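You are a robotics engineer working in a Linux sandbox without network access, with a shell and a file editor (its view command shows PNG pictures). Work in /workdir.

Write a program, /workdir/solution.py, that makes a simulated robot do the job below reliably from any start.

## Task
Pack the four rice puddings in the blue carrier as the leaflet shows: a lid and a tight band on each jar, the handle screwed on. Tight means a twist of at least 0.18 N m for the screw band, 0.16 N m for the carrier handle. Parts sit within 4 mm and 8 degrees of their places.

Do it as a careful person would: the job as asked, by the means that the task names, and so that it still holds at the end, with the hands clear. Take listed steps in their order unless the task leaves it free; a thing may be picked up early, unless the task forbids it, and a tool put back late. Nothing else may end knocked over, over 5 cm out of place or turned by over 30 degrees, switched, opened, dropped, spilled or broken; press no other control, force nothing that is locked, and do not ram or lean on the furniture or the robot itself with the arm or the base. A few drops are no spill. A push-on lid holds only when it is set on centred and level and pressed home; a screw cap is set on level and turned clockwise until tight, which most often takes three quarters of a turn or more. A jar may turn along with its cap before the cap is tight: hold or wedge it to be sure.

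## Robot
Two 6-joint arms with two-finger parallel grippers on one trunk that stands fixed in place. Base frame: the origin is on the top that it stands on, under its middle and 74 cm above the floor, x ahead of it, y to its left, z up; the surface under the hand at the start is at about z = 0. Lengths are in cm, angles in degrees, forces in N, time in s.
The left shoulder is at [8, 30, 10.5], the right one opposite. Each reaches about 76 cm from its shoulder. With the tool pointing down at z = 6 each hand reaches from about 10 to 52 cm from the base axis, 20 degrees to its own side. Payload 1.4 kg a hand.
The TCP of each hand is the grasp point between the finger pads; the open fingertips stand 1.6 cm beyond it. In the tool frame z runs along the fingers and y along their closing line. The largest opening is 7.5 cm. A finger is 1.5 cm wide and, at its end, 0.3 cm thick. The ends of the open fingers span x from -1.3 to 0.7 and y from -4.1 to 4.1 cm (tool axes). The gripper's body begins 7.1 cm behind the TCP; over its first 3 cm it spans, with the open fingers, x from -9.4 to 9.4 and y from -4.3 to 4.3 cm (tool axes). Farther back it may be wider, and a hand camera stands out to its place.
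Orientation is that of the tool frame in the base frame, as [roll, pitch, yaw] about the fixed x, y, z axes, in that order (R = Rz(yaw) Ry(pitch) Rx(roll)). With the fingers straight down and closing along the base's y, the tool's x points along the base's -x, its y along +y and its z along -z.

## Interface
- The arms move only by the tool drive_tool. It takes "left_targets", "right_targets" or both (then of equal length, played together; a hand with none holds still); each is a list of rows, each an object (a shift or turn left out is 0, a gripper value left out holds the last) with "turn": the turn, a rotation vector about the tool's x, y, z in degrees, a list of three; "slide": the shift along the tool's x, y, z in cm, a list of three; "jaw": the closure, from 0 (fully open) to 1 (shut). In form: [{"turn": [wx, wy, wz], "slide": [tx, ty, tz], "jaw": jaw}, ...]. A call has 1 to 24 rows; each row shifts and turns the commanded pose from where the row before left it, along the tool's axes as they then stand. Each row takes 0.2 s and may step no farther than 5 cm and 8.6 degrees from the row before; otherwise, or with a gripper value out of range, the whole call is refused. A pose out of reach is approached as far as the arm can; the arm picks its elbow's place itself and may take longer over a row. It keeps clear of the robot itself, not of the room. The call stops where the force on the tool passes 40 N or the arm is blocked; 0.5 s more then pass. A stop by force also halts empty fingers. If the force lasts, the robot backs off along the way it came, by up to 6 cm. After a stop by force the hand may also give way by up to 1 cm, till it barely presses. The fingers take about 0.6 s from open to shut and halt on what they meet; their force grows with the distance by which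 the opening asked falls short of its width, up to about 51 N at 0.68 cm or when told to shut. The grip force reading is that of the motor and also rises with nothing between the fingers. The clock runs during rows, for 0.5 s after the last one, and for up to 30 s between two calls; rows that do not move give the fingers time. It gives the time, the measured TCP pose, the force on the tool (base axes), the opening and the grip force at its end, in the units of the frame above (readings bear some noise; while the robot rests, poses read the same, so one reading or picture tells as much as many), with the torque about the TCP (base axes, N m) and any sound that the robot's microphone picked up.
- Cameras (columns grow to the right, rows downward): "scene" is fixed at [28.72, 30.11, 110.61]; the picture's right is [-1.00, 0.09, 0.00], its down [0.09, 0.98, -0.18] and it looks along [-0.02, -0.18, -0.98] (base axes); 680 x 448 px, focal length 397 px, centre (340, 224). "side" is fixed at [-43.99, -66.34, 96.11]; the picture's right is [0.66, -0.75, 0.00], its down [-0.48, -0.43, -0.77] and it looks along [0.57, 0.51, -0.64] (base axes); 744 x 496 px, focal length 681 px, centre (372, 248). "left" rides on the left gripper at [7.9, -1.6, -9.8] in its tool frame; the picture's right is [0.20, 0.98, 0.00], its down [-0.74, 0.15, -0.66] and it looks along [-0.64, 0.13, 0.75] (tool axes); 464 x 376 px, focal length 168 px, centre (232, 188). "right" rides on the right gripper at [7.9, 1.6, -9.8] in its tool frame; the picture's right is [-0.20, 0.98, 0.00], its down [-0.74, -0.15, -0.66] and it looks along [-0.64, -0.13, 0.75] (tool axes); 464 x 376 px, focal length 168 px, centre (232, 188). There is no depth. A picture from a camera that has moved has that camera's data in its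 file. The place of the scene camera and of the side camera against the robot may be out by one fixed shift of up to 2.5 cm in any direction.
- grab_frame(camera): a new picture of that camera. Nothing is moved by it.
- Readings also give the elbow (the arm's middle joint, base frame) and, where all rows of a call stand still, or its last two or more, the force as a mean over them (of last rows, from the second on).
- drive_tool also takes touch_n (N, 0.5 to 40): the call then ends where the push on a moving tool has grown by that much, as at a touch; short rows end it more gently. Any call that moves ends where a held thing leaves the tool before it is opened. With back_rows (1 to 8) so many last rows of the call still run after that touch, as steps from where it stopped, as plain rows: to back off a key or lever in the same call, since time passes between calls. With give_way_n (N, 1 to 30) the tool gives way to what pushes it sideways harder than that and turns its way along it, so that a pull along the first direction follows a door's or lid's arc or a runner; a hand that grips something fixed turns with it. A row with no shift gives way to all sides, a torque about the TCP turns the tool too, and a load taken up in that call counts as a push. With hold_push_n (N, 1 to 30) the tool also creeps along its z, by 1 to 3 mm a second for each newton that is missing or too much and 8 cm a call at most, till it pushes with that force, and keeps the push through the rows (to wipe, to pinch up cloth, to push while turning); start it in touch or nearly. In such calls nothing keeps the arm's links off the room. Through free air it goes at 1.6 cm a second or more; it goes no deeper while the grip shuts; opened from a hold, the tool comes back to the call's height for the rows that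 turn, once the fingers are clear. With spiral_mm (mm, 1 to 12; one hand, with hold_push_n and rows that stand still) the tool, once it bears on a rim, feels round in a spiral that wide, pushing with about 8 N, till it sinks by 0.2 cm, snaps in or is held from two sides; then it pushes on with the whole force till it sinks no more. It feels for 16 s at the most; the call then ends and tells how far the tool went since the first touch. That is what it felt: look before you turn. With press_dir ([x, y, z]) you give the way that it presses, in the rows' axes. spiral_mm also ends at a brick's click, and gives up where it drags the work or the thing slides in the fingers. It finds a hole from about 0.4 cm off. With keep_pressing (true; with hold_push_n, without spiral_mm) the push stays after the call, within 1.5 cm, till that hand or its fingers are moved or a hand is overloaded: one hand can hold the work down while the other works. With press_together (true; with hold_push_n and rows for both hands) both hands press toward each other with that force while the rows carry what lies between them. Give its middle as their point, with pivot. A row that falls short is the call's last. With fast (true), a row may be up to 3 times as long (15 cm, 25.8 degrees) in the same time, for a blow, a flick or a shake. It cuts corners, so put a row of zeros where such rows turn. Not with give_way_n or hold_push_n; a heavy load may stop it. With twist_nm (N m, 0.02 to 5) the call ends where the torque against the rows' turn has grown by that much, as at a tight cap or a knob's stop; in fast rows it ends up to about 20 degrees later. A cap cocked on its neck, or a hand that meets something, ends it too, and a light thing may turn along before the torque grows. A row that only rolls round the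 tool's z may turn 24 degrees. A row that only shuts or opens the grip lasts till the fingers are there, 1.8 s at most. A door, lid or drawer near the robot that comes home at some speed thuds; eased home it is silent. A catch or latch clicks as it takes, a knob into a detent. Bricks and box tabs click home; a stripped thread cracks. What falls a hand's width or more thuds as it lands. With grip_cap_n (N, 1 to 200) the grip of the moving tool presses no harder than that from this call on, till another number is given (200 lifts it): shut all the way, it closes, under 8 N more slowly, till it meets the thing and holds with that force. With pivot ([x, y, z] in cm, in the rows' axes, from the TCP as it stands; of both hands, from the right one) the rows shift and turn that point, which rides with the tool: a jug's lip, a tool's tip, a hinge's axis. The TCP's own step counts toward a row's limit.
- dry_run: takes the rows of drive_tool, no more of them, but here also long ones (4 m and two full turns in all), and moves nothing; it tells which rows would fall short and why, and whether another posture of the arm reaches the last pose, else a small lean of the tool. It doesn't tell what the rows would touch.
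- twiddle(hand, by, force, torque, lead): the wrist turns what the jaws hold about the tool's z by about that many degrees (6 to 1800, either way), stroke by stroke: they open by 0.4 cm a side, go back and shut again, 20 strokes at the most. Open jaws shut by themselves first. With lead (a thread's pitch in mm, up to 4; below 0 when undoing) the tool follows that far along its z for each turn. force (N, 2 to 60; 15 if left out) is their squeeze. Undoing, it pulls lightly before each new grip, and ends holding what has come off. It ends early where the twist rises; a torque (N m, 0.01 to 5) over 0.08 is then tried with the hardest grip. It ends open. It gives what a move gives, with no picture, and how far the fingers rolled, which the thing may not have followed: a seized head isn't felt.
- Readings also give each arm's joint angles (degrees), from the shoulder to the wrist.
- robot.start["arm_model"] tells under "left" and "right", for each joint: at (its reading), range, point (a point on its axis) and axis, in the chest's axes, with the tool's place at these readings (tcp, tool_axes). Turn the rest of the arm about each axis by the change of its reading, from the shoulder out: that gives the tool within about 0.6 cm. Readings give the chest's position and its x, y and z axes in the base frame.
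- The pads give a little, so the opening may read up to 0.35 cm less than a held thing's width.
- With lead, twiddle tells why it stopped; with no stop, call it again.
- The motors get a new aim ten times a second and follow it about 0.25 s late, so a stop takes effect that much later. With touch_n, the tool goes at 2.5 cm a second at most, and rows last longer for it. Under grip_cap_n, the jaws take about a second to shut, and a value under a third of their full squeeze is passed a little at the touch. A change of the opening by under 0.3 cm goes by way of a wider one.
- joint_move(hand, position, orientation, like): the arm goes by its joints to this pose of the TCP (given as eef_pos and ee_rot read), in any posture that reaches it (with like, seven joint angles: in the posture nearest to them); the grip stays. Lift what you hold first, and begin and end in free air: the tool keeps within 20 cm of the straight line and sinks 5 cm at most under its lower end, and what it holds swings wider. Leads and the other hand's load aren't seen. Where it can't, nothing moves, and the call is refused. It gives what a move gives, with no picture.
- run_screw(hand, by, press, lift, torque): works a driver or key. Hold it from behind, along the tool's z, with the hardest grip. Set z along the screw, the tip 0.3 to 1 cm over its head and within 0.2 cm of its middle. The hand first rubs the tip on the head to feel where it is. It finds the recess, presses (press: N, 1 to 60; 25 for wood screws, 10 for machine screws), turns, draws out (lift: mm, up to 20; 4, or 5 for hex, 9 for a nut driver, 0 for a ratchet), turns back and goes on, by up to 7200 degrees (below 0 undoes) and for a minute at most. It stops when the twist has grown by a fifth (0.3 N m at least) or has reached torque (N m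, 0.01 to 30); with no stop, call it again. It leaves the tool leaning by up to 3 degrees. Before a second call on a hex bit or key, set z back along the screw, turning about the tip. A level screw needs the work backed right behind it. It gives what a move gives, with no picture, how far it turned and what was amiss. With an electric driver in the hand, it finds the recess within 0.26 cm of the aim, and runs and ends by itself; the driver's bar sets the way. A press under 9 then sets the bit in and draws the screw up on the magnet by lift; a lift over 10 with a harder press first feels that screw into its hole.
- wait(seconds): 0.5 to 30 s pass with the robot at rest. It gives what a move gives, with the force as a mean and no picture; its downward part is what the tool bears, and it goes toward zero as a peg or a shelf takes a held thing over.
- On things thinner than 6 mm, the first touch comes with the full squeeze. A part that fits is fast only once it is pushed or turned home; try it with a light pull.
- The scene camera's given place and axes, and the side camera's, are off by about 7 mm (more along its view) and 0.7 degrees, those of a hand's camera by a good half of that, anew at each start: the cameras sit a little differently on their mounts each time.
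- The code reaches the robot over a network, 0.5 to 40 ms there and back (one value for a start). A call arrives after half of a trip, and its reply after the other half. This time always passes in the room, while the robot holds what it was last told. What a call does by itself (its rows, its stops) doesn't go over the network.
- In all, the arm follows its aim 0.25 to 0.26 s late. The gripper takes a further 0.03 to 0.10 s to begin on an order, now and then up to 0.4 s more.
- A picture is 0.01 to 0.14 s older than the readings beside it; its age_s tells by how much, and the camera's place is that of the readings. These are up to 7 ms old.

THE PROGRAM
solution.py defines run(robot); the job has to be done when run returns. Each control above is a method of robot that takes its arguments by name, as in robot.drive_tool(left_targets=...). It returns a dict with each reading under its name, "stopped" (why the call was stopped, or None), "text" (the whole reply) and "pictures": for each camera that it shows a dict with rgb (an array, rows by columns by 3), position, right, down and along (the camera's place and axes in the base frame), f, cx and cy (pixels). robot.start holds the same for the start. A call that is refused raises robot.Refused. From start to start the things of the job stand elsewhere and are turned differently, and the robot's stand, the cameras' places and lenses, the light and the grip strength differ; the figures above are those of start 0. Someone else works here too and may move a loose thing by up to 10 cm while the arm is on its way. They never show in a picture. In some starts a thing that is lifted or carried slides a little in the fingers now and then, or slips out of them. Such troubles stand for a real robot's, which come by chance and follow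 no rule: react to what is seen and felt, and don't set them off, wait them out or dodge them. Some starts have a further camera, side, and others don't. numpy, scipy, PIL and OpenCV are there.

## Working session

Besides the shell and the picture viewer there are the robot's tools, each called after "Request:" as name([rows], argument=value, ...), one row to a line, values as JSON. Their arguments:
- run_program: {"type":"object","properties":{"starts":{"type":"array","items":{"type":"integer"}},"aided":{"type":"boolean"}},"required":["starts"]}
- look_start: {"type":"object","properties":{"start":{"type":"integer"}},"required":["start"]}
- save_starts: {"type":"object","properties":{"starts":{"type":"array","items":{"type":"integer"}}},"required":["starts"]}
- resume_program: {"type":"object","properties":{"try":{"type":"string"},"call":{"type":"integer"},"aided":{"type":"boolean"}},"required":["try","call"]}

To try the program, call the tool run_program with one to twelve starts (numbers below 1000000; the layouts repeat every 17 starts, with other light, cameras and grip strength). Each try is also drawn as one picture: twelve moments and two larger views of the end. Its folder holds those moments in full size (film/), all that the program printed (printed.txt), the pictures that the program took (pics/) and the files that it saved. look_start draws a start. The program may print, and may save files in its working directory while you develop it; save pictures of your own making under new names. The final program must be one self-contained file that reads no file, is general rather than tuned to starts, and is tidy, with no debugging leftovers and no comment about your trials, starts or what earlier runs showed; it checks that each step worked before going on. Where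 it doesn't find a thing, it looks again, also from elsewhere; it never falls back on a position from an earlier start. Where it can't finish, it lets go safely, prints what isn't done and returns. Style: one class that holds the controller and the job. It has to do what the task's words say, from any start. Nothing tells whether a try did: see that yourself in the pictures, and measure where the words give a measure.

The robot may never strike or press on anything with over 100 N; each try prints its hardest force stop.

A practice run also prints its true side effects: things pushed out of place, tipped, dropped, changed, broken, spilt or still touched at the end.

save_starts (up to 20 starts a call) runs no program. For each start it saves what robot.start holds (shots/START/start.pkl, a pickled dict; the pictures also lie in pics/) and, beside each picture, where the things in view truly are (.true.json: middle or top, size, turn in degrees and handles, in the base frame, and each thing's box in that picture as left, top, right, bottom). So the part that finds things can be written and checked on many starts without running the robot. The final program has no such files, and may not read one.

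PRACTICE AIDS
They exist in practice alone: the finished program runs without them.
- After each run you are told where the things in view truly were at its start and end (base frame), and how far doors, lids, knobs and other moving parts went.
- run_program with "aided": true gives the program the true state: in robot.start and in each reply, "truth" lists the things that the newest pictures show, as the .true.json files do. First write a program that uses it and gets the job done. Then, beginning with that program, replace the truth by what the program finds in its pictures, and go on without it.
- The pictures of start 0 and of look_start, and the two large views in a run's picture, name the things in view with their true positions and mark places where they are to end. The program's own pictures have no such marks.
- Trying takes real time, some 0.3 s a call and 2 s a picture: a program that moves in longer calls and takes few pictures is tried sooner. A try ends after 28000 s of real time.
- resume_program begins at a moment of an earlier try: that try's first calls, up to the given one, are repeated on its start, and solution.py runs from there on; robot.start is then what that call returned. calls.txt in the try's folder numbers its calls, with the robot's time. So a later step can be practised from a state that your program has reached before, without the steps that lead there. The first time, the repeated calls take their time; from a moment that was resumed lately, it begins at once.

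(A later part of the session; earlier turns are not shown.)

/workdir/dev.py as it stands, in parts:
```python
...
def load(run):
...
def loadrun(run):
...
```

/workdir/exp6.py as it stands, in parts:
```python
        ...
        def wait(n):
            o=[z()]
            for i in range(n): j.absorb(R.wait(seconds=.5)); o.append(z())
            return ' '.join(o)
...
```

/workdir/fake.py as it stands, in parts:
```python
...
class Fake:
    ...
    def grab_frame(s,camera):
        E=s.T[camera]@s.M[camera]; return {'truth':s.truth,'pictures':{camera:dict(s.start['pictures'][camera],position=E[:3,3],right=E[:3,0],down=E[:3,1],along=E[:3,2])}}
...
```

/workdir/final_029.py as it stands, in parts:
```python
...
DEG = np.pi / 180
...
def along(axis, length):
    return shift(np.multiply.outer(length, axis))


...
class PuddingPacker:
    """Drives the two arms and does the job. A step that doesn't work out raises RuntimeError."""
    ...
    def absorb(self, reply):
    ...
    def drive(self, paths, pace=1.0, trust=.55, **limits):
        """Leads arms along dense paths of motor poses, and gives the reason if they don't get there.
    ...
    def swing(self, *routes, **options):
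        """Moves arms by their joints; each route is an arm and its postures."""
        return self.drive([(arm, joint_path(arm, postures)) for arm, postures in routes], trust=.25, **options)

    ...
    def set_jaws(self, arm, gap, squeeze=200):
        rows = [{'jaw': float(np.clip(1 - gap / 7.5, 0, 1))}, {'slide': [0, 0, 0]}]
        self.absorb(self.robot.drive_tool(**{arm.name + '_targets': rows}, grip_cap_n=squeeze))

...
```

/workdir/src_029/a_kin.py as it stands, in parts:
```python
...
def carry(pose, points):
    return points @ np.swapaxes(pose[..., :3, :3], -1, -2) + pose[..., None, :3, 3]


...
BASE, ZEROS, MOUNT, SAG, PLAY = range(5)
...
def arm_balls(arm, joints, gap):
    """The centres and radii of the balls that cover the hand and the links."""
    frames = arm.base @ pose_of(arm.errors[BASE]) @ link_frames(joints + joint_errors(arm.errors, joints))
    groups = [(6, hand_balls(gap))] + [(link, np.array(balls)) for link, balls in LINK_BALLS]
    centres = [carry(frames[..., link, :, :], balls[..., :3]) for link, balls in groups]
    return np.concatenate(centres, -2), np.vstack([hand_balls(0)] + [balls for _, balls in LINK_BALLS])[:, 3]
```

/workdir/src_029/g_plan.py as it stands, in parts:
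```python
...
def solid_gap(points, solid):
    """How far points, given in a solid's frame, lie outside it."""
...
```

View /workdir/v/setbacks030.png

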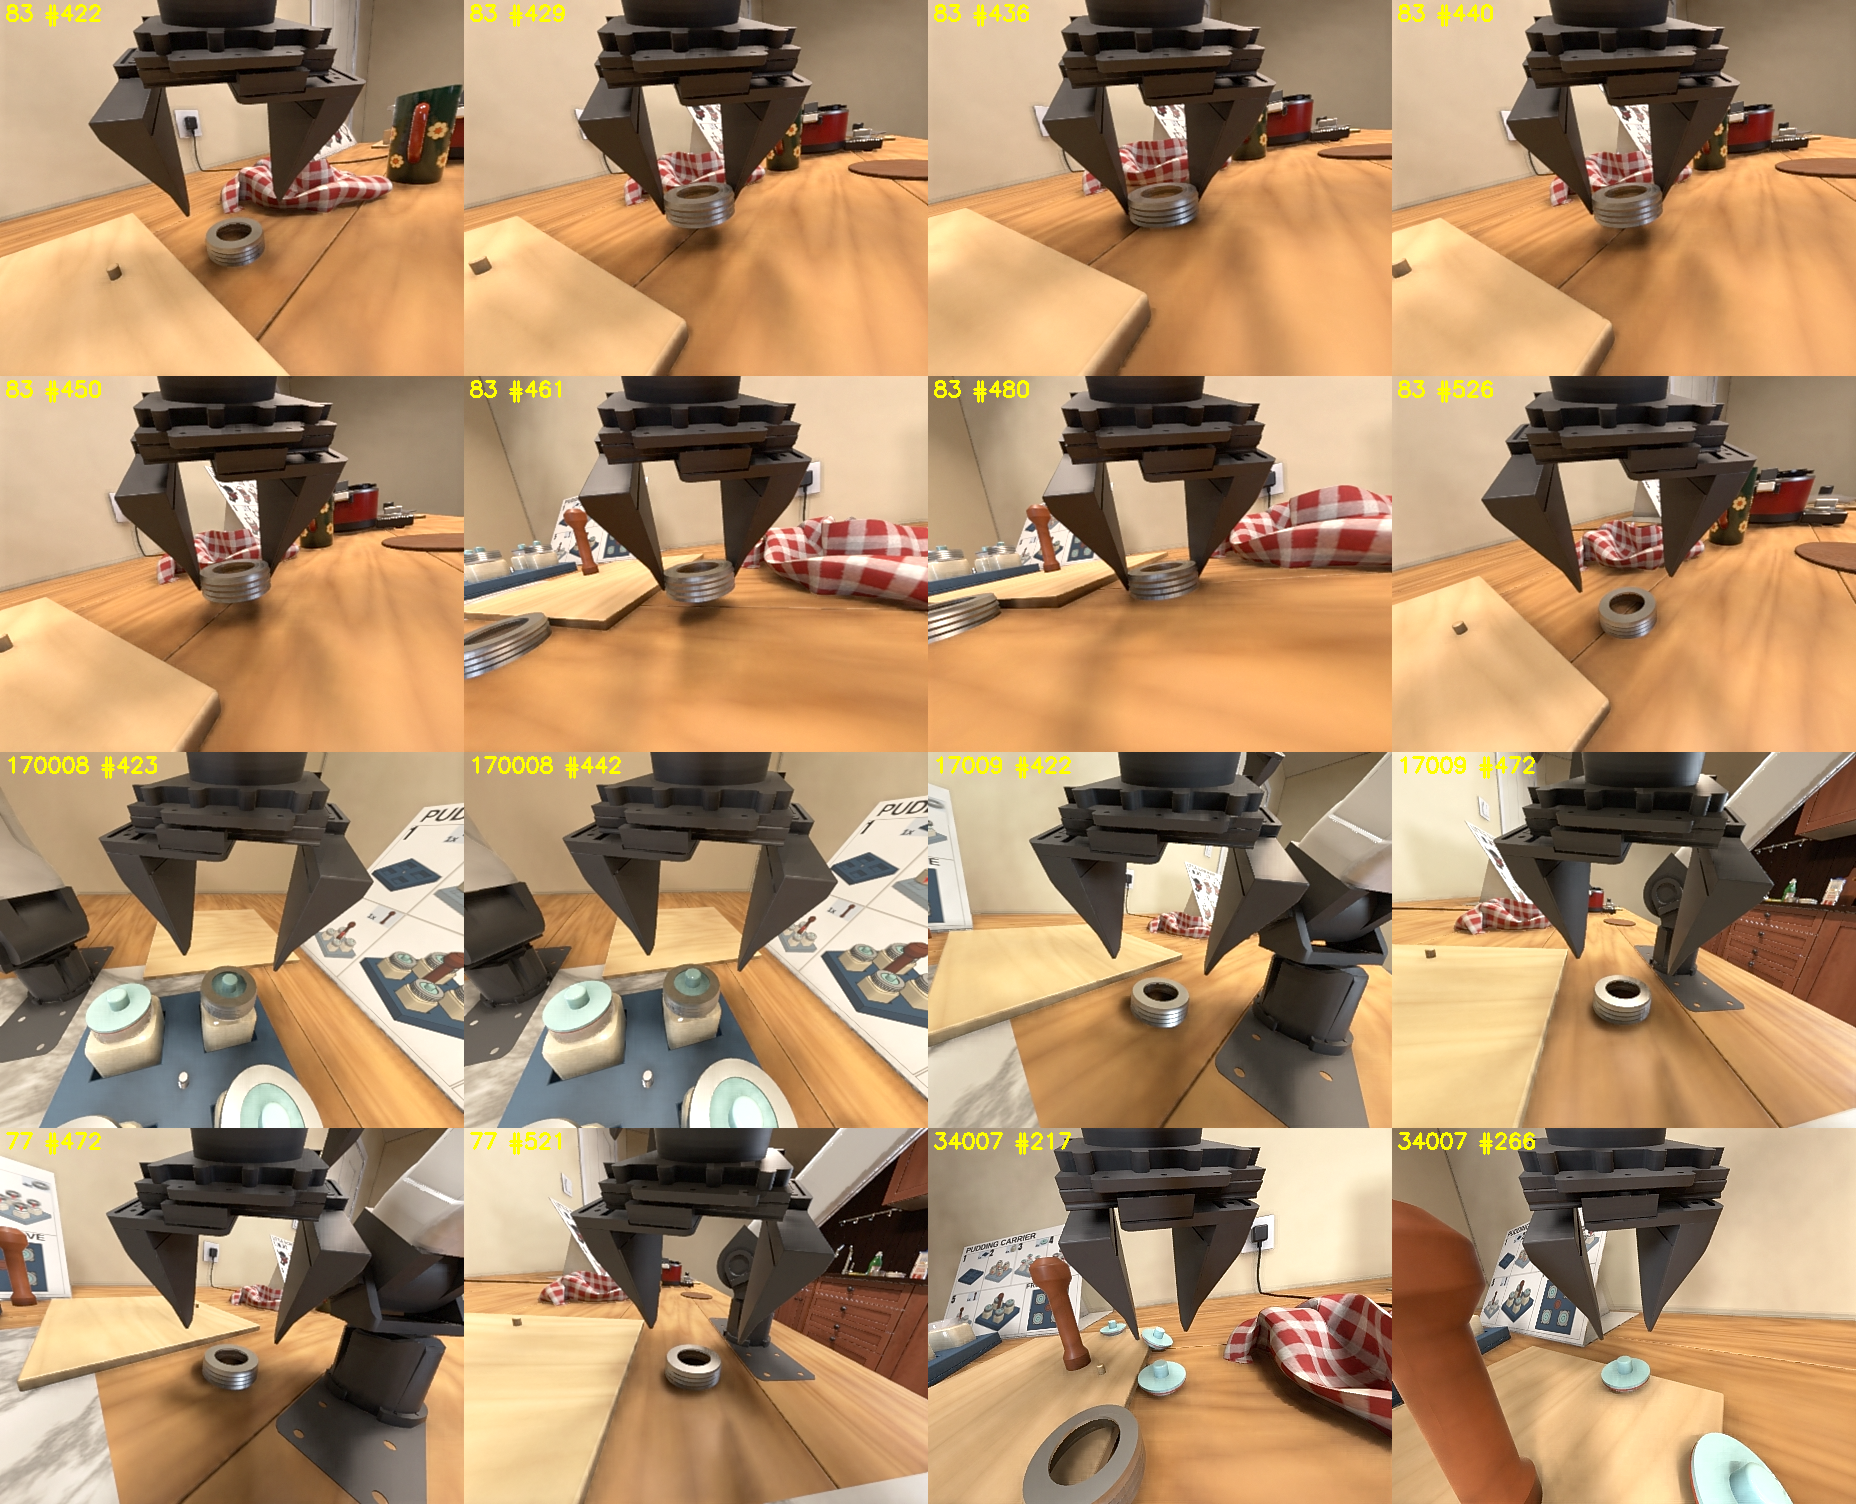

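```bash
cd /workdir; grep -n -B6 -A8 "SETBACK" runs/028_start60/log.txt | cut -c1-220; cat t77.py; cat src/g_plan.py | sed -n 1,125p
```

```text
89- 286 #225     low cmd -0.45 [ 0.13 -0.03 -0.14] F [2.4, 2.1, 2.0]
90- 286 #225   lower True
91- 286 #226   hold 0.90 n53 [ 0.09  0.09 -0.06] [0.3 0.8 0.4] gap 1.3 tilt 0.1 TRUE d[-0.06  0.05  0.05] z8.1 tilt 0 yaw 47.0
92- 288 #229   measure lid 0.91 n77 [-0.01 -0.06  0.08] tilt 0.1 TRUE d[ 0.    0.03 -0.08] z8.1 tilt 0 yaw 47.0
93- 288 #229 PICK lid right lean 26 cost 0.4 [ 49.16 -12.68   1.  ] t0 seat 1 [31.18  9.64  7.  ] t0 [ 18.  35. -12.  55.  22. -55.]
94- 290 #232   measure lid 0.04 n76 [-0.02  0.49  0.  ] tilt 0.0 TRUE d[-5.4 -0.4 -0. ] z2.1 tilt 0 yaw -50.0
95: 290 #232 SETBACK RuntimeError('the lid is not where it was')
96- 329 #270   carrier 0.71 n4120 [0.01 0.05 0.06] 0.2 [([34.4, 5.4, 2.0], -86.0)]
97- 329 #270 STOCK bo(37,37 t0 0.90) bo(37,-21 t0 0.85) ha(52,-5 t0 0.76) li(44,-13 t0 0.83) ba(17,-22 t0 0.86) ba(26,-29 t0 0.80) ba(48,-31 t0 0.80) ba(39,-24 t0 0.76) cpu 13 [0, 0]
98- 329 #270   measure jar 0.67 n821 [-0.02 -0.04  0.09] tilt 0.3 TRUE d[ 0.02  0.08 -0.09] z4.3 tilt 0 yaw 3.0
99- 329 #270   measure lid 0.84 n340 [ 0.07 -0.07  0.16] tilt 0.1 TRUE d[-0.07  0.03 -0.16] z8.1 tilt 0 yaw 47.0
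100- 329 #270   measure lid 0.83 n386 [-0.06 -0.    0.2 ] tilt 0.1 TRUE d[-0.08  0.01 -0.2 ] z8.1 tilt 0 yaw 26.0
101- 329 #270   measure lid 0.79 n324 [-0.06 -0.03  0.15] tilt 0.1 TRUE d[-0.11 -0.08 -0.15] z8.1 tilt 0 yaw -98.0
102- 329 #270 PICK lid right lean 26 cost 0.1 [ 43.83 -12.65   1.  ] t0 seat 1 [31.18  9.67  7.  ] t0 [24. 19. 14. 35.  3. -6.]
103- 348 #274   measure lid 0.85 n78 [-0.09 -0.02  0.01] tilt 0.0 TRUE d[-0.    0.06 -0.01] z2.1 tilt 0 yaw -50.0
--
191- 631 #441   stroke left stopped in r 6 total 466 z 8.85 M [0.05, 0.0, -0.01] F [-1.5, 0.8, 0.6] 5.08
192- 634 #444   carrier 0.68 n757 [-0.11 -0.05 -0.02] 0.1 [([34.4, 5.4, 2.0], -86.0)]
193- 634 #444   measure band 0.70 n154 [ 0.03  0.06 -0.08] tilt 0.0 TRUE d[-0.12  0.07 -0.02] z7.4 tilt 0 yaw 46.0
194- 634 #444 PICK band left lean 34 cost 0.8 [ 17.3  -22.02   0.  ] t0 seat 3 [40.34 10.25  6.7 ] t0 [-80.  40. -13.  36.  11. -14.]
195- 638 #447   measure band 0.79 n143 [ 0.18 -0.02  0.02] tilt 0.0 TRUE d[-0.25  0.16 -0.02] z0.8 tilt 0 yaw 58.0
196- 645 #453   grip 6.96 0.0 [ 0.18 -0.53  0.63]
197: 645 #453 SETBACK RuntimeError('the fingers missed the band')
198- 684 #491   carrier 0.74 n3461 [ 0.01  0.11 -0.02] -0.0 [([34.4, 5.4, 2.0], -86.0)]
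199- 684 #491 STOCK bo(37,-21 t0 0.93) bo(37,37 t0 0.91) ha(52,-5 t0 0.80) ba(17,-22 t0 0.85) cpu 13 [0, 0]
200- 684 #491   measure lid 0.81 n332 [-0.11 -0.12  0.2 ] tilt 0.0 TRUE d[-0.06  0.01 -0.2 ] z8.1 tilt 0 yaw -98.0
201- 684 #491   measure band 0.74 n509 [ 0.01  0.03 -0.07] tilt 0.0 TRUE d[-0.1   0.1  -0.03] z7.4 tilt 0 yaw 46.0
202- 684 #491   measure band 0.81 n645 [ 0.05  0.   -0.08] tilt 0.0 TRUE d[ 0.01  0.01 -0.02] z7.4 tilt 0 yaw -115.0
203- 684 #491   measure band 0.77 n602 [ 0.05 -0.02 -0.11] tilt 0.1 TRUE d[-0.05 -0.01  0.01] z7.4 tilt 0 yaw 16.0
204- 684 #491 PICK band left lean 34 cost 1.2 [ 17.3  -22.05   0.01] t0 seat 3 [40.35 10.35  6.7 ] t0 [-73.  43. -19.  43. -23.  41.]
205- 706 #495   measure band 0.84 n144 [-0.07  0.02  0.  ] tilt 0.1 TRUE d[ 0.01  0.15 -0.01] z0.8 tilt 0 yaw 58.0
import pickle,sys
run=sys.argv[1]; t0,t1=map(float,sys.argv[2:4]); h=sys.argv[4]
calls,moves=pickle.load(open(f'runs/{run}/calls.pkl','rb'))
for k,r in calls:
    if t0<=r['t']<=t1: print(r['t'],{a:b for a,b in k.items() if 'targets' not in a},r[h+'_eef_pos'],r[h+'_contact_force'],r[h+'_wrist_torque'],r[h+'_grip_width'],r[h+'_finger_force'])


# ------------------------------------------------------------------------------------- planning

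STRETCHED = -36 * DEG
TABLE_AND_TRUNK = (200, 200, 0, -50, -.2), (0, 0, 5.2, 0, 9), (0, 0, 3.6, 0, 14), (0, 0, 2.3, 0, 90)
OWN_SOLIDS = (3.1, 7.8, 0, -11, -5.5), (3.7, 2.7, 0, -5, 4.5), (2.8, 1.5, 0, -2.9, 26)


def room_around(arm, things, clutter):
    """What an arm has to keep clear of."""
    solids = [(np.eye(4), solid) for solid in TABLE_AND_TRUNK]
    solids += [(thing.pose, solid) for thing in things for solid in thing.kind.solids]
    solids += [(thing.pose @ along(Y, peg), (0, 0, .4, 0, 2))
               for thing in things if thing.kind is BOARD for peg in (-9, 9)]
    solids += [(shift(centre), (0, 0, radius + 2, -radius - 2, radius + 2))
               for centre, radius in zip(*arm_balls(arm.other, arm.other.parked, 4)) if not .2 < radius < 1.7]
    solids += [(arm.other.base, (0, 0, 4.5, -11, 5))]
    solids += [(each.base, (3.6, 10, 0, -11, -10)) for each in (arm, arm.other)]
    poses, sizes = (np.array(column, np.float32) for column in zip(*solids))
    return Record(poses=poses, sizes=sizes, clutter=clutter)


def solid_gap(points, solid):
    """How far points, given in a solid's frame, lie outside it."""
    length, width, radius, bottom, top = solid
    x, y, z = abs(points[..., 0]) - length, abs(points[..., 1]) - width, points[..., 2]
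    side = np.sqrt(x.clip(0) ** 2 + y.clip(0) ** 2) + np.maximum(x, y).clip(None, 0) - radius
    level = np.maximum(bottom - z, z - top)
    return np.sqrt(side.clip(0) ** 2 + level.clip(0) ** 2) + np.maximum(side, level).clip(None, 0)


def distances(room, points):
    """How far each point lies from the nearest solid."""
    flat = points.reshape(-1, 3).astype(np.float32)
    nearest = np.full(len(flat), 12, np.float32)
    for pose, solid in zip(room.poses, room.sizes):
        nearest = np.minimum(nearest, solid_gap((flat - place(pose)) @ pose[:3, :3], solid))
    return nearest.reshape(points.shape[:-1])


def clutter_at(room, points):
    cells = (points - np.r_[TABLE_LOW, 0]) / CLUTTER_CELL - .5
    return map_coordinates(room.clutter, np.moveaxis(cells, -1, 0), order=1, mode='nearest')


def own_gap(arm, joints, gap):
    """How near the hand comes to its own arm's foot, shoulder and upper link."""
    frames, balls = link_frames(joints * arm.mirror), hand_balls(gap, LEFT_CAMERA)
    centres = carry(frames[..., 6, :, :], balls[..., :3])
    local = [centres] + [carry(inv(frames[..., link, :, :]), centres) for link in (0, 1)]
    return (np.min([*map(solid_gap, local, OWN_SOLIDS)], 0) - balls[..., 3]).min(-1)


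def crowding(room, arm, joints, gap, margin, load=None):
    """For a list of postures: the narrowest gap, and a cost for all that is nearer than the margin."""
    centres, radii = arm_balls(arm, joints, gap)
    centres, radii = centres[:, :-3], (radii + .7 * (radii > 1))[:-3]
    if load is not None:
        centres, radii = np.hstack([centres, carry(true_tool(arm, joints), load)]), np.r_[radii, 0 * load[:, 0]]
    own = np.minimum(own_gap(arm, joints, gap), own_gap(arm, joints + arm.errors[ZEROS], gap) + .2)
    worst = np.sort(distances(room, centres) - radii, axis=1)[:, :12]
    clear = (clutter_at(room, centres) - radii).min(1)
    pinch = clutter_at(room, centres[:, [0, len(FINGER_BALLS)]].mean(1))
    soft = (1 - clear).clip(0) ** 2 / 4 + 4 * (1.5 - pinch).clip(0, 2) ** 2 + (1.7 - own / 1.5).clip(0) ** 2
    return np.minimum(worst[:, 0], own), ((1 - worst / margin).clip(0) ** 2).sum(1) + soft


def joint_path(arm, postures):
    """A dense path of motor poses from an arm's aim through some postures."""
    postures = [solve_joints(arm.aim), *postures]
    legs = [np.linspace(a, b, 2 + int(abs(a - b).max() / (.1 * DEG)))[1:] for a, b in zip(postures, postures[1:])]
    return np.concatenate([[arm.aim], tool_frame(np.vstack(legs))])


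def rows_along(path, pace, most=np.inf):
    """Rows that follow a dense path in even steps; at a pace of 1 they are nearly as long as a row may be."""
    steps = step_of(inv(path[:-1]) @ path[1:])
    run = np.r_[0, np.cumsum(np.maximum(norm(steps[:, :3], axis=1) / 4.4, norm(steps[:, 3:], axis=1) / (7.8 * DEG)))]
    marks = np.searchsorted(run, np.linspace(0, run[-1], int(min(1 + run[-1] / pace, most)), endpoint=False))
    poses = path[np.r_[marks, -1]]
    return [{'slide': step[:3].tolist(), 'turn': (step[3:] / DEG).tolist()}
            for step in step_of(inv(poses[:-1]) @ poses[1:])]


def way_out(pose):
    """The direction in which a thing that lies so is lifted."""
    return pose[:3, 2] if tilt_of(pose) < 45 * DEG else Z


def tool_costs(room, arm, tools, gaps, lift):
    """How awkward each tool pose is, along with the way up from it; infinite if it can't be done."""
    costs = np.where(carry(tools, hand_balls(4)[:, :3])[..., 2].min(-1) > 0, 0, np.inf)
    for offset in (0 * lift, lift):
        able = np.isfinite(costs)
        joints = motor_joints(arm, shift(offset) @ tools[able])
        spare = joint_room(joints) / DEG
        more = np.where(spare > 1, (1 - spare / 10).clip(0) ** 2, np.inf)
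        swing, _, elbow, _, _, roll = joints.T / DEG
        more += ((abs(swing) - 80).clip(0) / 15) ** 2 + ((-15 - elbow).clip(0) / 25) ** 2 + (roll / 148) ** 2
        if (spare > 1).any():
            narrowest, cost = crowding(room, arm, joints[spare > 1], (gaps * able)[able][spare > 1], 1.0)
            more[spare > 1] += np.where(narrowest > .2, cost, np.inf)
        costs[able] += more
    return costs


def grip_choices(room, arm, kind, poses):
    """For each of a kind's grips, its cost and its best yaw at a thing that lies so."""
    tools = poses[..., None, None, :, :] @ about(Z, kind.yaws) @ np.array([[each.pose] for each in kind.grips])
    costs = tool_costs(room, arm, tools, np.array([[each.opening] for each in kind.grips]), 2 * Z)
    for failed in arm.failures:
        costs += 6 * np.exp(-norm(step_of(inv(failed) @ tools) / [2, 2, 2, .25, .25, .25], axis=-1))
    return costs.min(-1), kind.yaws[costs.argmin(-1)]


def raised(arm, tool, offset):
    """The joints for a shifted tool, leaning outward as far as the wrist needs; None if out of reach."""
    sideways = unit(np.cross(place(tool) - place(arm.base), Z))
    leans = np.r_[0:50:2, -2:-30:-2] * DEG
    joints = motor_joints(arm, shift(place(tool) + offset) @ about(sideways, leans) @ shift(-place(tool)) @ tool)
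    return next(iter(joints[joint_room(joints) > .5 * DEG]), None)


def hover_over(arm, tool, pose, rise):
```

```bash
cd /workdir; python t77.py 028_start60 636 648 left; echo; python t77.py 028_start60 705 712 left; sed -n 370,386p runs/030_start17009/calls.txt; grep -n "grab_frame" runs/030_start17009/calls.txt | sed -n 84,96p; cat exp8.py | head -30; cat runs/030_start17009/pics/422_left.json
```

```text
638.4 {} [16.31, -18.5, 6.31] [-1.4, 7.8, -1.2] [-0.05, -0.03, 0.08] 6.99 0.1
641.0 {'touch_n': 14} [17.23, -20.27, 3.44] [-0.5, 2.9, 0.3] [0.02, -0.02, 0.04] 6.97 0.1
642.1 {'touch_n': 14} [17.24, -20.39, 3.31] [0.5, 2.5, 3.0] [-0.1, 0.17, -0.04] 6.96 0.1
643.2 {'touch_n': 14} [17.4, -20.49, 3.02] [1.2, -0.7, 3.6] [0.02, 0.24, 0.01] 6.97 0.1
644.3 {'touch_n': 14} [17.46, -20.38, 2.87] [1.5, -2.5, 4.9] [-0.01, 0.26, -0.04] 6.96 0.0
645.2 {'grip_cap_n': 30} [17.46, -20.38, 2.84] [1.6, 0.7, 4.5] [-0.02, 0.21, 0.01] 6.96 0.0
646.7 {} [16.34, -18.34, 4.44] [0.3, -0.1, -0.3] [0.0, -0.07, 0.03] 7.0 0.1

706.1 {} [17.88, -19.17, 6.66] [2.0, -3.6, 0.0] [0.05, 0.03, -0.01] 7.0 0.0
708.6 {'touch_n': 14} [17.6, -20.17, 2.71] [0.5, -0.3, 0.3] [0.0, 0.0, -0.01] 7.0 0.1
709.6 {'touch_n': 14} [17.42, -20.36, 2.63] [-0.2, 0.2, 1.3] [0.01, 0.0, 0.0] 7.0 0.1
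711.3 {'grip_cap_n': 30} [17.33, -20.35, 2.47] [-0.3, 0.5, 1.2] [-0.02, 0.0, -0.04] 5.15 26.4
370 545.8 s drive_tool
371 546.9 s drive_tool
372 548.0 s drive_tool
373 549.9 s drive_tool
374 551.0 s drive_tool
375 552.1 s drive_tool
376 553.5 s drive_tool
377 553.5 s grab_frame
378 554.3 s dry_run
379 558.2 s drive_tool
380 558.2 s grab_frame
381 558.3 s dry_run
382 560.8 s drive_tool
383 561.9 s drive_tool
384 563.1 s drive_tool
385 564.2 s drive_tool
386 565.1 s drive_tool
301:301 416.6 s grab_frame
304:304 421.7 s grab_frame
328:328 471.5 s grab_frame
331:331 476.4 s grab_frame
338:338 486.8 s grab_frame
344:344 493.2 s grab_frame
348:348 499.4 s grab_frame
354:354 506.9 s grab_frame
377:377 553.5 s grab_frame
380:380 558.2 s grab_frame
393:393 577.4 s grab_frame
394:394 577.4 s grab_frame
396:396 579.3 s grab_frame


def run(robot):
    j=PuddingPacker(robot); a=j.arms[1]; b=j.arms[0]
    j.swing(*[(arm, [np.r_[arm.joints[0], RAISED[1:]]]) for arm in j.arms]); j.swing((b,[b.parked]))
    j.swing((a,[np.array([-20,-15,20,70,0,0])*DEG]))
    for now in (7.5,3.5):
      j.set_jaws(a,now)
      for q in ([-47,-32,59,58,3,45],[-7,-36,59,59,0,-50]):
        for ask in (None,7.5,3.5):
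            rows=rows_along(joint_path(a,[np.array(q)*DEG]),.5,most=24)
            if ask: rows[0]['jaw']=1-ask/7.5
            print(now,ask,robot.dry_run(right_targets=rows)['text'][:110])
{"position": [9.49, -8.8, 10.84], "right": [0.803, 0.5944, -0.0416], "down": [0.225, -0.2378, 0.9449], "along": [0.5518, -0.7682, -0.3248], "f": 167.7, "cx": 232.0, "cy": 188.0, "age_s": 0.045}
```

```bash
cd /workdir; cat > solution.py <<'E'
def run(robot):
    for camera in ('left', 'scene', 'side'):
        try:
            robot.grab_frame(camera=camera)
        except robot.Refused as e:
            print(e)
    print({k: v for k, v in robot.start.items() if k.startswith('left')})
E
```

```text
(no output)
```

Request:
resume_program(try="030_start17009", call=385)

```text
start 17009: the program ran to its end; ended at 564 s after 3 calls; force stops 0; side effects: none; picture: runs/031_start17009/film.png
truly, at the start (base frame, cm): jar carrier middle [34.4, 5.4, 2.0], turned -86.0 degrees; pudding jar middle [47.5, 44.3, 4.3], turned -101.0 degrees; pudding jar lid middle [47.4, -12.7, 2.1], turned -54.0 degrees; pudding jar middle [38.4, 49.4, 4.3], turned 70.0 degrees; pudding jar lid middle [17.4, -9.4, 1.1], turned -145.0 degrees; pudding jar middle [22.4, 29.4, 4.3], turned 84.0 degrees; pudding jar lid middle [38.7, -10.2, 2.1], turned 24.0 degrees; pudding jar middle [42.0, 24.1, 4.3], turned -19.0 degrees; pudding jar lid middle [17.2, -1.9, 1.1], turned 5.0 degrees; screw band middle [37.5, -23.5, 1.8], turned 75.0 degrees; screw band middle [24.0, -29.0, 1.8], turned 64.0 degrees; screw band middle [46.4, -30.8, 1.8], turned -64.0 degrees; carrier handle middle [49.9, -4.8, 6.1], turned -98.0 degrees; pudding board middle [35.5, 37.0, 0.5], turned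 -90.0 degrees; lid board middle [35.5, -21.0, 1.0], turned -90.0 degrees; napkin middle [34.5, -52.9, 2.1], its own corners [[37.2, -45.3, 0.1], [42.2, -53.4, 0.1], [32.9, -64.1, 0.1], [26.0, -57.7, 0.1]], 27% lying open
truly, at the end (base frame, cm): jar carrier middle [34.4, 5.4, 2.0], turned -86.0 degrees; pudding jar middle [30.1, 0.5, 4.3], turned -84.0 degrees; pudding jar lid middle [29.4, 9.7, 8.1], turned -64.0 degrees; pudding jar middle [38.7, 10.4, 4.3], turned 4.0 degrees; pudding jar lid middle [30.0, 0.5, 8.1], turned -155.0 degrees; pudding jar middle [29.4, 9.7, 4.3], turned 4.0 degrees; pudding jar lid middle [39.3, 1.2, 8.1], turned 38.0 degrees; pudding jar middle [39.3, 1.2, 4.3], turned 2.0 degrees; pudding jar lid middle [38.6, 10.3, 8.1], turned 38.0 degrees; screw band middle [15.6, -21.9, 0.8], turned 58.0 degrees; screw band middle [39.3, 1.2, 7.4], turned -1.0 degrees; screw band middle [29.4, 9.7, 7.4], turned 45.0 degrees; screw band middle [30.1, 0.5, 7.4], turned -111.0 degrees; carrier handle middle [49.9, -4.8, 6.1], turned -98.0 degrees; lid board middle [35.5, -21.0, 1.0], turned -90.0 degrees; napkin middle [34.5, -52.9, 2.1], its own corners [[37.2, -45.3, 0.1], [42.2, -53.4, 0.1], [32.9, -64.1, 0.1], [26.0, -57.7, 0.1]], 27% lying open
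{'left_eef_pos': [17.46, -20.4, 2.84], 'left_ee_rot': [176.8, 31.4, 115.4], 'left_contact_force': [1.3, 2.0, 3.5], 'left_wrist_torque': [-0.03, 0.23, 0.02], 'left_grip_width': 6.98, 'left_finger_force': 0.0, 'left_joint angles': [79.6, 39.5, 0.0, 76.0, 34.7, 100.9, 13.0], 'left_elbow': [9.25, 11.47, 30.96], "left joints allow a turn about the tool's z of": [0.0, -100.0]}
```

```bash
cd /workdir; cp final_029.py solution.py; ls runs | tail -2; ls runs/031*/pics
```

```text
030_start850011
031_start17009
429_left.json
429_left.png
430_scene.json
430_scene.png
431_side.json
431_side.png
```

```bash
cd /workdir; python - <<'E'
import cv2,json,numpy as np
d='runs/031_start17009/pics/'
I=[cv2.resize(cv2.imread(d+'429_left.png')[::-1,::-1],(928,752),interpolation=cv2.INTER_CUBIC)]
C=[]
for n in ('430_scene','431_side'):
    p=json.load(open(d+n+'.json')); im=cv2.imread(d+n+'.png'); v=np.array([13,-19,4])-p['position']
    u=p['cx']+p['f']*(v@p['right'])/(v@p['along']),p['cy']+p['f']*(v@p['down'])/(v@p['along']); w=int(p['f']*.33)
    C.append(cv2.resize(cv2.getRectSubPix(im,(w,w),u),(376,376),interpolation=cv2.INTER_CUBIC))
cv2.imwrite('v/blocked.png',np.hstack([I[0],np.vstack(C)]))
E
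```

```text
(no output)
```

View /workdir/v/blocked.png

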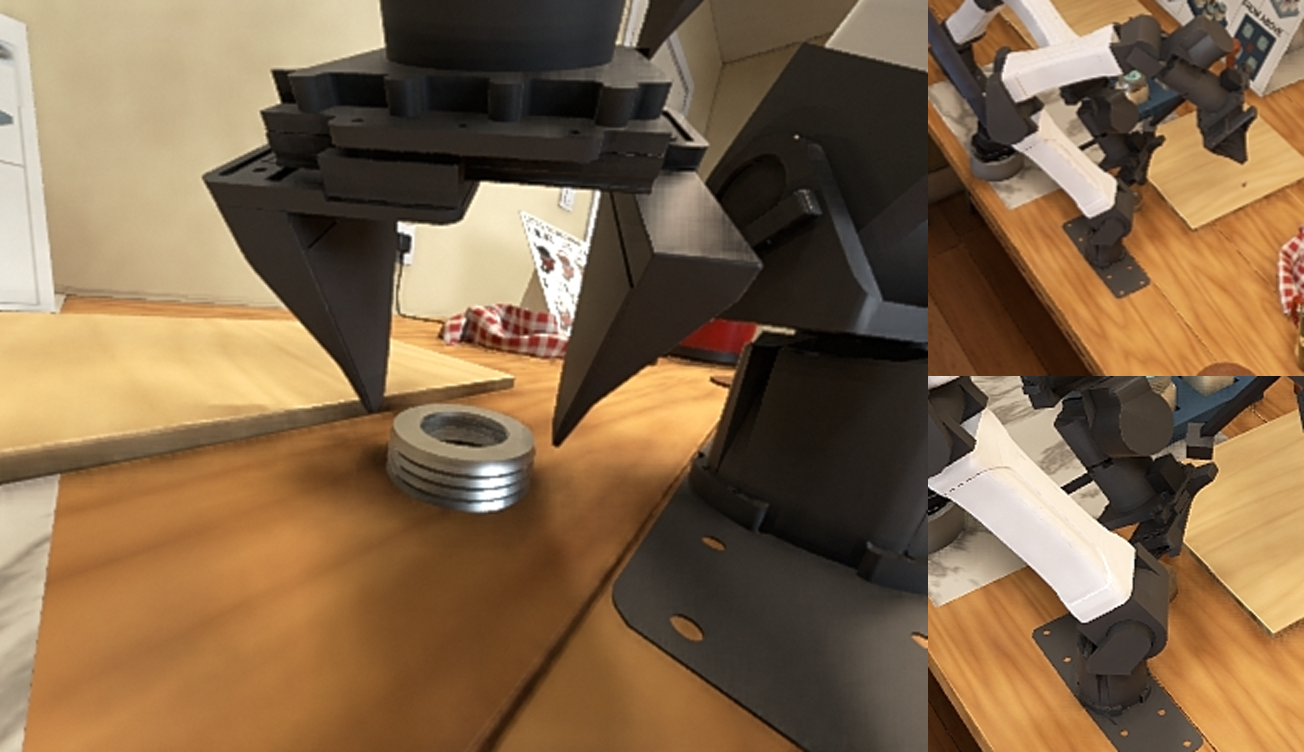

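```bash
cd /workdir; cat final_029.py > solution.py; cat >> solution.py <<'E'


def run(robot):
    j=PuddingPacker(robot); a,b=j.arms
    def show(tag):
        r=robot.wait(seconds=.5); j.absorb(r); print(tag,r['left_eef_pos'],r['left_ee_rot'],r['left_contact_force'],r['left_wrist_torque'],(b.joints/DEG).round(1)[:3])
    show('start')
    for d in (-12,-25,-40):
        j.swing((b,[b.parked+np.array([d,0,0,0,0,0])*DEG]),pace=.3); show(d)
    robot.grab_frame(camera='left')
E
```

```text
(no output)
```

Request:
resume_program(try="030_start17009", call=385)

```text
start 17009: the program ran to its end; ended at 574 s after 8 calls; force stops 0; side effects: none; picture: runs/032_start17009/film.png
truly, at the start (base frame, cm): jar carrier middle [34.4, 5.4, 2.0], turned -86.0 degrees; pudding jar middle [47.5, 44.3, 4.3], turned -101.0 degrees; pudding jar lid middle [47.4, -12.7, 2.1], turned -54.0 degrees; pudding jar middle [38.4, 49.4, 4.3], turned 70.0 degrees; pudding jar lid middle [17.4, -9.4, 1.1], turned -145.0 degrees; pudding jar middle [22.4, 29.4, 4.3], turned 84.0 degrees; pudding jar lid middle [38.7, -10.2, 2.1], turned 24.0 degrees; pudding jar middle [42.0, 24.1, 4.3], turned -19.0 degrees; pudding jar lid middle [17.2, -1.9, 1.1], turned 5.0 degrees; screw band middle [37.5, -23.5, 1.8], turned 75.0 degrees; screw band middle [24.0, -29.0, 1.8], turned 64.0 degrees; screw band middle [46.4, -30.8, 1.8], turned -64.0 degrees; carrier handle middle [49.9, -4.8, 6.1], turned -98.0 degrees; pudding board middle [35.5, 37.0, 0.5], turned -90.0 degrees; lid board middle [35.5, -21.0, 1.0], turned -90.0 degrees; napkin middle [34.5, -52.9, 2.1], its own corners [[37.2, -45.3, 0.1], [42.2, -53.4, 0.1], [32.9, -64.1, 0.1], [26.0, -57.7,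 0.1]], 27% lying open
truly, at the end (base frame, cm): jar carrier middle [34.4, 5.4, 2.0], turned -86.0 degrees; pudding jar middle [30.1, 0.5, 4.3], turned -84.0 degrees; pudding jar lid middle [29.4, 9.7, 8.1], turned -64.0 degrees; pudding jar middle [38.7, 10.4, 4.3], turned 4.0 degrees; pudding jar lid middle [30.0, 0.5, 8.1], turned -155.0 degrees; pudding jar middle [29.4, 9.7, 4.3], turned 4.0 degrees; pudding jar lid middle [39.3, 1.2, 8.1], turned 38.0 degrees; pudding jar middle [39.3, 1.2, 4.3], turned 2.0 degrees; pudding jar lid middle [38.6, 10.3, 8.1], turned 38.0 degrees; screw band middle [15.6, -21.9, 0.8], turned 58.0 degrees; screw band middle [39.3, 1.2, 7.4], turned -1.0 degrees; screw band middle [29.4, 9.7, 7.4], turned 45.0 degrees; screw band middle [30.1, 0.5, 7.4], turned -111.0 degrees; carrier handle middle [49.9, -4.8, 6.1], turned -98.0 degrees; lid board middle [35.5, -21.0, 1.0], turned -90.0 degrees; daisy pitcher middle [22.5, -64.8, 6.0], turned -90.0 degrees
start [17.47, -20.4, 2.84] [176.8, 31.4, 115.4] [1.1, 2.0, 4.7] [-0.06, 0.22, 0.01] [-32.2 -35.   14.7]
-12 [17.47, -20.4, 2.84] [176.8, 31.4, 115.4] [1.6, 1.9, 3.7] [-0.08, 0.23, 0.01] [-44.1 -35.3  14.9]
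-25 [17.47, -20.4, 2.83] [176.8, 31.4, 115.4] [0.7, 2.3, 3.6] [-0.05, 0.26, 0.0] [-56.4 -35.   15.2]
-40 [17.48, -20.4, 2.82] [176.8, 31.4, 115.4] [0.9, 1.5, 5.0] [-0.08, 0.24, -0.04] [-72.  -35.   15.1]
```

```bash
cd /workdir; cp final_029.py solution.py; grep -n "FINGER_BALLS" -B1 -A42 src/a_kin.py | sed -n 1,60p
```

```text
166-# Balls (x, y, z, radius) that cover the arm. A finger's y is counted from its pad.
167:FINGER_BALLS = np.array([(x, r, z, r) for z, r, xs in [
168-    (1.42, .18, (-.62, 0, .52)), (.7, .25, (-1.3, -.4, .45)), (-.2, .35, (-2, -.8, .35)),
169-    (-1.5, .55, (-2.8, -1.3, .15)), (-3, .85, (-3.8, -2, -.15)), (-5.2, 1.75, (-7.2, -4.1, -1))] for x in xs])
170-PALM_BALLS = np.array([(x, y, -7.9, 1.4) for x in (-8, -5.3, -2.7, 0) for y in (-3, 0, 3)]
171-                      + [(-4.4, 0, z, 3.2) for z in (-11, -15, -19)])
172-LEFT_CAMERA = (2, -.5, -12, 1), (5, -1, -12, 1), (8, -2, -10.6, 1.8), (9.4, -2, -13.5, 2)
173-EITHER_CAMERA = (2, 0, -12, 1.6), (5, 0, -12, 1.6), (8.5, -1.7, -10.5, 2.2), (8.5, 1.7, -10.5, 2.2)
174-LINK_BALLS = [(4, [(0, 0, 5.5, 3.2), (0, 0, 8, 3.4)]), (3, [(0, 0, 0, 4), (3, 0, 5, 4)]),
175-              (2, [(0, 0, 0, 5), (6, 0, 6, 4), (12, 0, 6, 3.5), (18, 0, 6, 3.5)]),
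176-              (1, [(0, 0, 7, 4), (0, 0, 13, 4), (0, 0, 19, 4)])]
177-
178-
179-def hand_balls(gap, camera=EITHER_CAMERA):
180:    sides = np.repeat([.5, -.5, 0], [len(FINGER_BALLS), len(FINGER_BALLS), len(PALM_BALLS) + len(camera)])
181:    shut = np.vstack([FINGER_BALLS, FINGER_BALLS * [1, -1, 1, 1], PALM_BALLS, camera])
182-    return shut + np.multiply.outer(gap, np.outer(sides, [0, 1, 0, 0]))
183-
184-
185-def arm_balls(arm, joints, gap):
186-    """The centres and radii of the balls that cover the hand and the links."""
187-    frames = arm.base @ pose_of(arm.errors[BASE]) @ link_frames(joints + joint_errors(arm.errors, joints))
188-    groups = [(6, hand_balls(gap))] + [(link, np.array(balls)) for link, balls in LINK_BALLS]
189-    centres = [carry(frames[..., link, :, :], balls[..., :3]) for link, balls in groups]
190-    return np.concatenate(centres, -2), np.vstack([hand_balls(0)] + [balls for _, balls in LINK_BALLS])[:, 3]
```

```bash
cd /workdir; cat final_029.py > solution.py; cat >> solution.py <<'E'


def run(robot):
    j=PuddingPacker(robot); a,b=j.arms
    def show(tag):
        r=robot.wait(seconds=.5); j.absorb(r); print(tag,r['left_eef_pos'],r['left_ee_rot'],r['left_contact_force'],r['left_wrist_torque'],r['left_grip_width'],(a.joints/DEG).round(1))
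    show('start')
    for d in (6.4,5.8):
        j.set_jaws(a,d); show(d)
    robot.grab_frame(camera='left')
    for k in range(3):
        j.drive([(a,along(Z,np.linspace(0,.6,30))@a.aim)],pace=.1,trust=0); show('up')
    robot.grab_frame(camera='left')
E
```

```text
(no output)
```

Request:
resume_program(try="030_start17009", call=385)

```text
start 17009: the program ran to its end; ended at 576 s after 13 calls; force stops 0; side effects: none; picture: runs/033_start17009/film.png
truly, at the start (base frame, cm): jar carrier middle [34.4, 5.4, 2.0], turned -86.0 degrees; pudding jar middle [47.5, 44.3, 4.3], turned -101.0 degrees; pudding jar lid middle [47.4, -12.7, 2.1], turned -54.0 degrees; pudding jar middle [38.4, 49.4, 4.3], turned 70.0 degrees; pudding jar lid middle [17.4, -9.4, 1.1], turned -145.0 degrees; pudding jar middle [22.4, 29.4, 4.3], turned 84.0 degrees; pudding jar lid middle [38.7, -10.2, 2.1], turned 24.0 degrees; pudding jar middle [42.0, 24.1, 4.3], turned -19.0 degrees; pudding jar lid middle [17.2, -1.9, 1.1], turned 5.0 degrees; screw band middle [37.5, -23.5, 1.8], turned 75.0 degrees; screw band middle [24.0, -29.0, 1.8], turned 64.0 degrees; screw band middle [46.4, -30.8, 1.8], turned -64.0 degrees; carrier handle middle [49.9, -4.8, 6.1], turned -98.0 degrees; pudding board middle [35.5, 37.0, 0.5], turned -90.0 degrees; lid board middle [35.5, -21.0, 1.0], turned -90.0 degrees; napkin middle [34.5, -52.9, 2.1], its own corners [[37.2, -45.3, 0.1], [42.2, -53.4, 0.1], [32.9, -64.1, 0.1], [26.0, -57.7, 0.1]], 27% lying open
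truly, at the end (base frame, cm): jar carrier middle [34.4, 5.4, 2.0], turned -86.0 degrees; pudding jar middle [30.1, 0.5, 4.3], turned -84.0 degrees; pudding jar lid middle [29.4, 9.7, 8.1], turned -64.0 degrees; pudding jar middle [38.7, 10.4, 4.3], turned 4.0 degrees; pudding jar lid middle [30.0, 0.5, 8.1], turned -155.0 degrees; pudding jar middle [29.4, 9.7, 4.3], turned 4.0 degrees; pudding jar lid middle [39.3, 1.2, 8.1], turned 38.0 degrees; pudding jar middle [39.3, 1.2, 4.3], turned 2.0 degrees; pudding jar lid middle [38.6, 10.3, 8.1], turned 38.0 degrees; screw band middle [15.8, -21.6, 0.8], turned 55.0 degrees; screw band middle [39.3, 1.2, 7.4], turned -1.0 degrees; screw band middle [29.4, 9.7, 7.4], turned 45.0 degrees; screw band middle [30.1, 0.5, 7.4], turned -111.0 degrees; carrier handle middle [49.9, -4.8, 6.1], turned -98.0 degrees; lid board middle [35.5, -21.0, 1.0], turned -90.0 degrees; napkin middle [34.5, -52.9, 2.1], its own corners [[37.2, -45.3, 0.1], [42.2, -53.4, 0.1], [32.9, -64.1, 0.1], [26.0, -57.7, 0.1]], 27% lying open
start [17.47, -20.4, 2.84] [176.8, 31.4, 115.4] [1.1, 2.0, 4.7] [-0.06, 0.22, 0.01] 6.98 [-79.6  39.5 -13.9  34.7  10.9 -13. ]
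6.4 [17.34, -20.25, 2.66] [176.8, 30.9, 115.3] [0.9, 2.4, 2.6] [-0.05, 0.18, 0.0] 6.35 [-79.6  39.6 -13.9  35.   10.7 -13. ]
5.8 [17.26, -20.11, 2.36] [176.6, 30.4, 115.1] [0.0, 2.9, 3.0] [-0.04, 0.18, -0.01] 5.76 [-79.7  39.8 -13.7  35.1  10.7 -13. ]
up [17.27, -19.85, 2.39] [176.2, 29.6, 115.0] [0.8, 2.3, 1.3] [-0.06, 0.07, 0.03] 5.75 [-79.7  40.  -14.3  36.4  10.9 -13. ]
up [17.1, -19.39, 2.44] [175.8, 28.1, 114.7] [0.6, 2.3, 0.4] [-0.04, 0.02, 0.01] 5.75 [-79.8  40.2 -15.3  38.7  10.9 -13. ]
up [16.91, -19.19, 2.65] [175.6, 27.2, 114.4] [0.6, 1.9, 0.0] [-0.05, -0.03, 0.05] 5.75 [-79.9  40.4 -16.3  40.4  10.8 -13. ]
```

```bash
cd /workdir; cp final_029.py solution.py; python - <<'E'
import cv2,glob,numpy as np
P=['runs/031_start17009/pics/429_left.png']+sorted(glob.glob('runs/033*/pics/*left.png'))
cv2.imwrite('v/blocked2.png',np.hstack([cv2.resize(cv2.imread(p)[::-1,::-1][130:330,160:360],(500,500),interpolation=cv2.INTER_CUBIC) for p in P]))
E
```

```text
(no output)
```

View /workdir/v/blocked2.png

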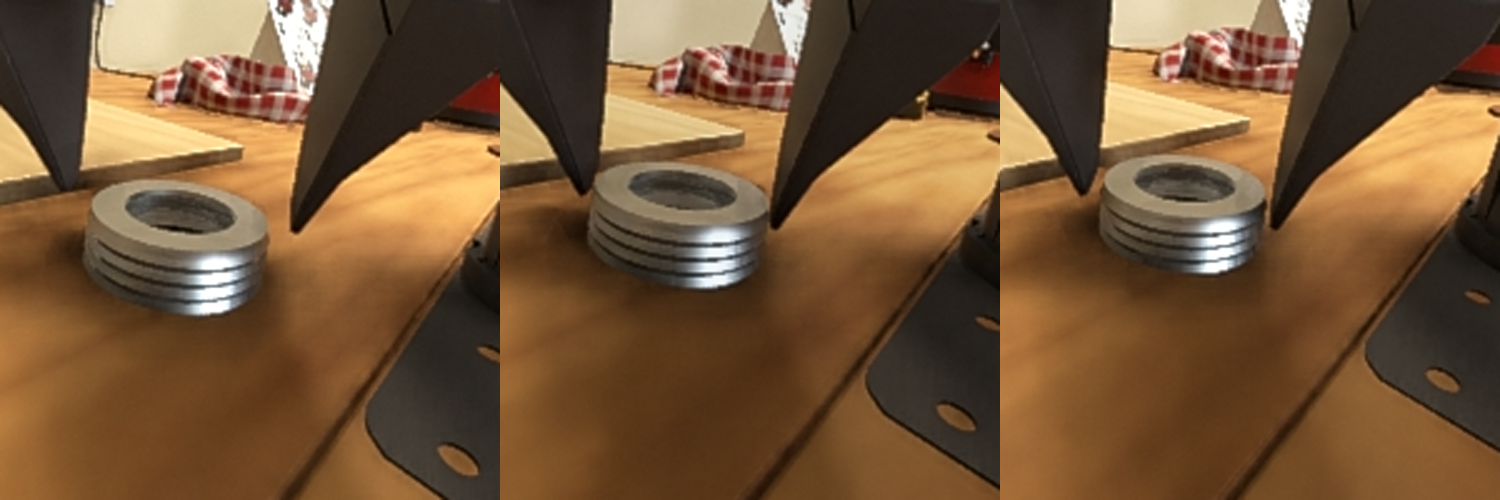

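```bash
cd /workdir; cat t73.py; cat > t82.py <<'E'
from dev import *
A,V=loadrun('028_start60'); a,b=A
for q,g in (([-79.6,39.5,-13.9,34.7,10.9,-13],7),([-79.7,39.8,-13.7,35.1,10.7,-13],5.8),([-73,43,-19,43,-23,41],7)):
    c,r=arm_balls(a,np.array(q)*DEG,g); r=r+.7*(r>1)
    for top in (-5.5,-4.5,-3.5):
        d=solid_gap(carry(inv(b.base),c),(3.6,10,0,-11,top))-r; print(g,top,d.min().round(2),d.argmin(),c[d.argmin()])
print(b.errors[BASE])
E
python t82.py
```

```text
import sys,glob,os,pickle,time
os.environ['OMP_NUM_THREADS']='1'; os.environ['OPENBLAS_NUM_THREADS']='1'
for f in sorted(glob.glob(f'/workdir/{sys.argv[1]}/*.py')): exec(compile(open(f).read(),f,'exec'))
np.set_printoptions(precision=1,suppress=True,linewidth=220)
KIND={k.name:k for k in (*PARTS,BOARD,CARRIER)}
S=pickle.load(open('scenes.pkl','rb')); U=list({s['run'].split('start')[1]:s for s in S}.values())
def sdf(p,l,w,b,t):
    x,y,z=np.moveaxis(p,-1,0); d=np.stack([abs(x)-l,abs(y)-w,np.maximum(b-z,z-t)],-1)
    return norm(d.clip(0),axis=-1)+d.max(-1).clip(None,0)
def oracle(arm,q,gap):
    F=link_frames(q*arm.mirror*[-1,1,1,1,-1,-1]); b=hand_balls(gap).copy(); b[-4:]=[(2,.5,-12,1),(5,1,-12,1),(8,2,-10.6,1.8),(9.4,2,-13.5,2)]; c=carry(F[:,6],b[:,:3])
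    return (np.array([sdf(c,3.1,7.8,-20,-5.5),sdf(carry(inv(F[:,0]),c),3.7,2.7,-5,4.5),sdf(carry(inv(F[:,1]),c),2.8,1.5,-2.9,26)])-b[:,3]).min()
def scene(layout,c):
    s=[s for s in S if s['layout']==layout][-1]; H=c['G']@inv(s['G'])
    A=[Record(name=h,base=shift([6,30*k,10.5]),mirror=np.array([k,1,1,1,k,k]),failures=[],**e) for (h,k),e in zip((('left',1),('right',-1)),c['cal'])]
    for a,b in(A,A[::-1]): a.other=b; a.joints=a.parked=PARKED*a.mirror
    T=[Record(kind=KIND[k],pose=H@p,seat=None,stray=False) for k,p,_ in s['things']]
    return A,T,s['clutter']
def trial(layout,kind,c,limit,say=False):
    A,T,cl=scene(layout,c); th=min([t for t in T if t.kind is kind],key=lambda t:min(norm((place(t.pose)-place(a.base))[:2]) for a in A))
    free=0
    for k in PARTS[:[p.name for p in PARTS].index(kind.name)+1]:
        for i,t in enumerate([t for t in T if t.kind is k and t is not th]): t.seat=k.count-1-i; t.pose=T[0].pose@shift(k.seats[t.seat])
    for n in range(1,26):
        m=choose_move(A,T,cl,[th],{0:T[0].pose@shift(kind.seats[0])})
        if not m: return 'X'
        a=m.arm; pl=th.pose@about(Z,m.yaw)@m.grip.pose; h=hover_over(a,pl,th.pose,kind.rise); best=-9
        for p in find_paths(room_around(a,T,cl),a,h,m.grip.opening)[:6] if h is not None else []:
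            P=[a.joints,*p,motor_joints(a,pl)]; best=max(best,oracle(a,np.vstack([np.linspace(x,y,8) for x,y in zip(P,P[1:])]),m.grip.opening))
        if say: print(n,a.name,m.grip.lean,'cost %.1f'%m.cost,m.goal.seat,motor_joints(a,pl)/DEG,'best %.2f end %.2f'%(best,oracle(a,motor_joints(a,pl)[None],m.grip.opening)),h is not None and '%.2f'%oracle(a,h[None],m.grip.opening))
        if best>limit: return '%d%s'%(n,'r'*(m.goal.seat is None))
        a.failures.append(pl)
    return 'F'
if __name__=='__main__':
    limit=float(sys.argv[2])
    for case in sys.argv[3:]:
        l,k=case.split(':'); t=time.time(); print(case,*[trial(int(l),KIND[k],c,limit) for c in U],'%.0fs'%(time.time()-t),flush=True)
7 -5.5 0.93 35 [ 11.83 -22.98   7.54]
7 -4.5 0.27 35 [ 11.83 -22.98   7.54]
7 -3.5 -0.15 35 [ 11.83 -22.98   7.54]
5.8 -5.5 0.87 35 [ 12.17 -22.44   7.1 ]
5.8 -4.5 0.34 35 [ 12.17 -22.44   7.1 ]
5.8 -3.5 0.12 35 [ 12.17 -22.44   7.1 ]
7 -5.5 1.99 34 [ 12.44 -19.59   8.39]
7 -4.5 1.28 34 [ 12.44 -19.59   8.39]
7 -3.5 0.73 34 [ 12.44 -19.59   8.39]
[ 0.27 -0.16  0.38 -0.   -0.   -0.  ]
```

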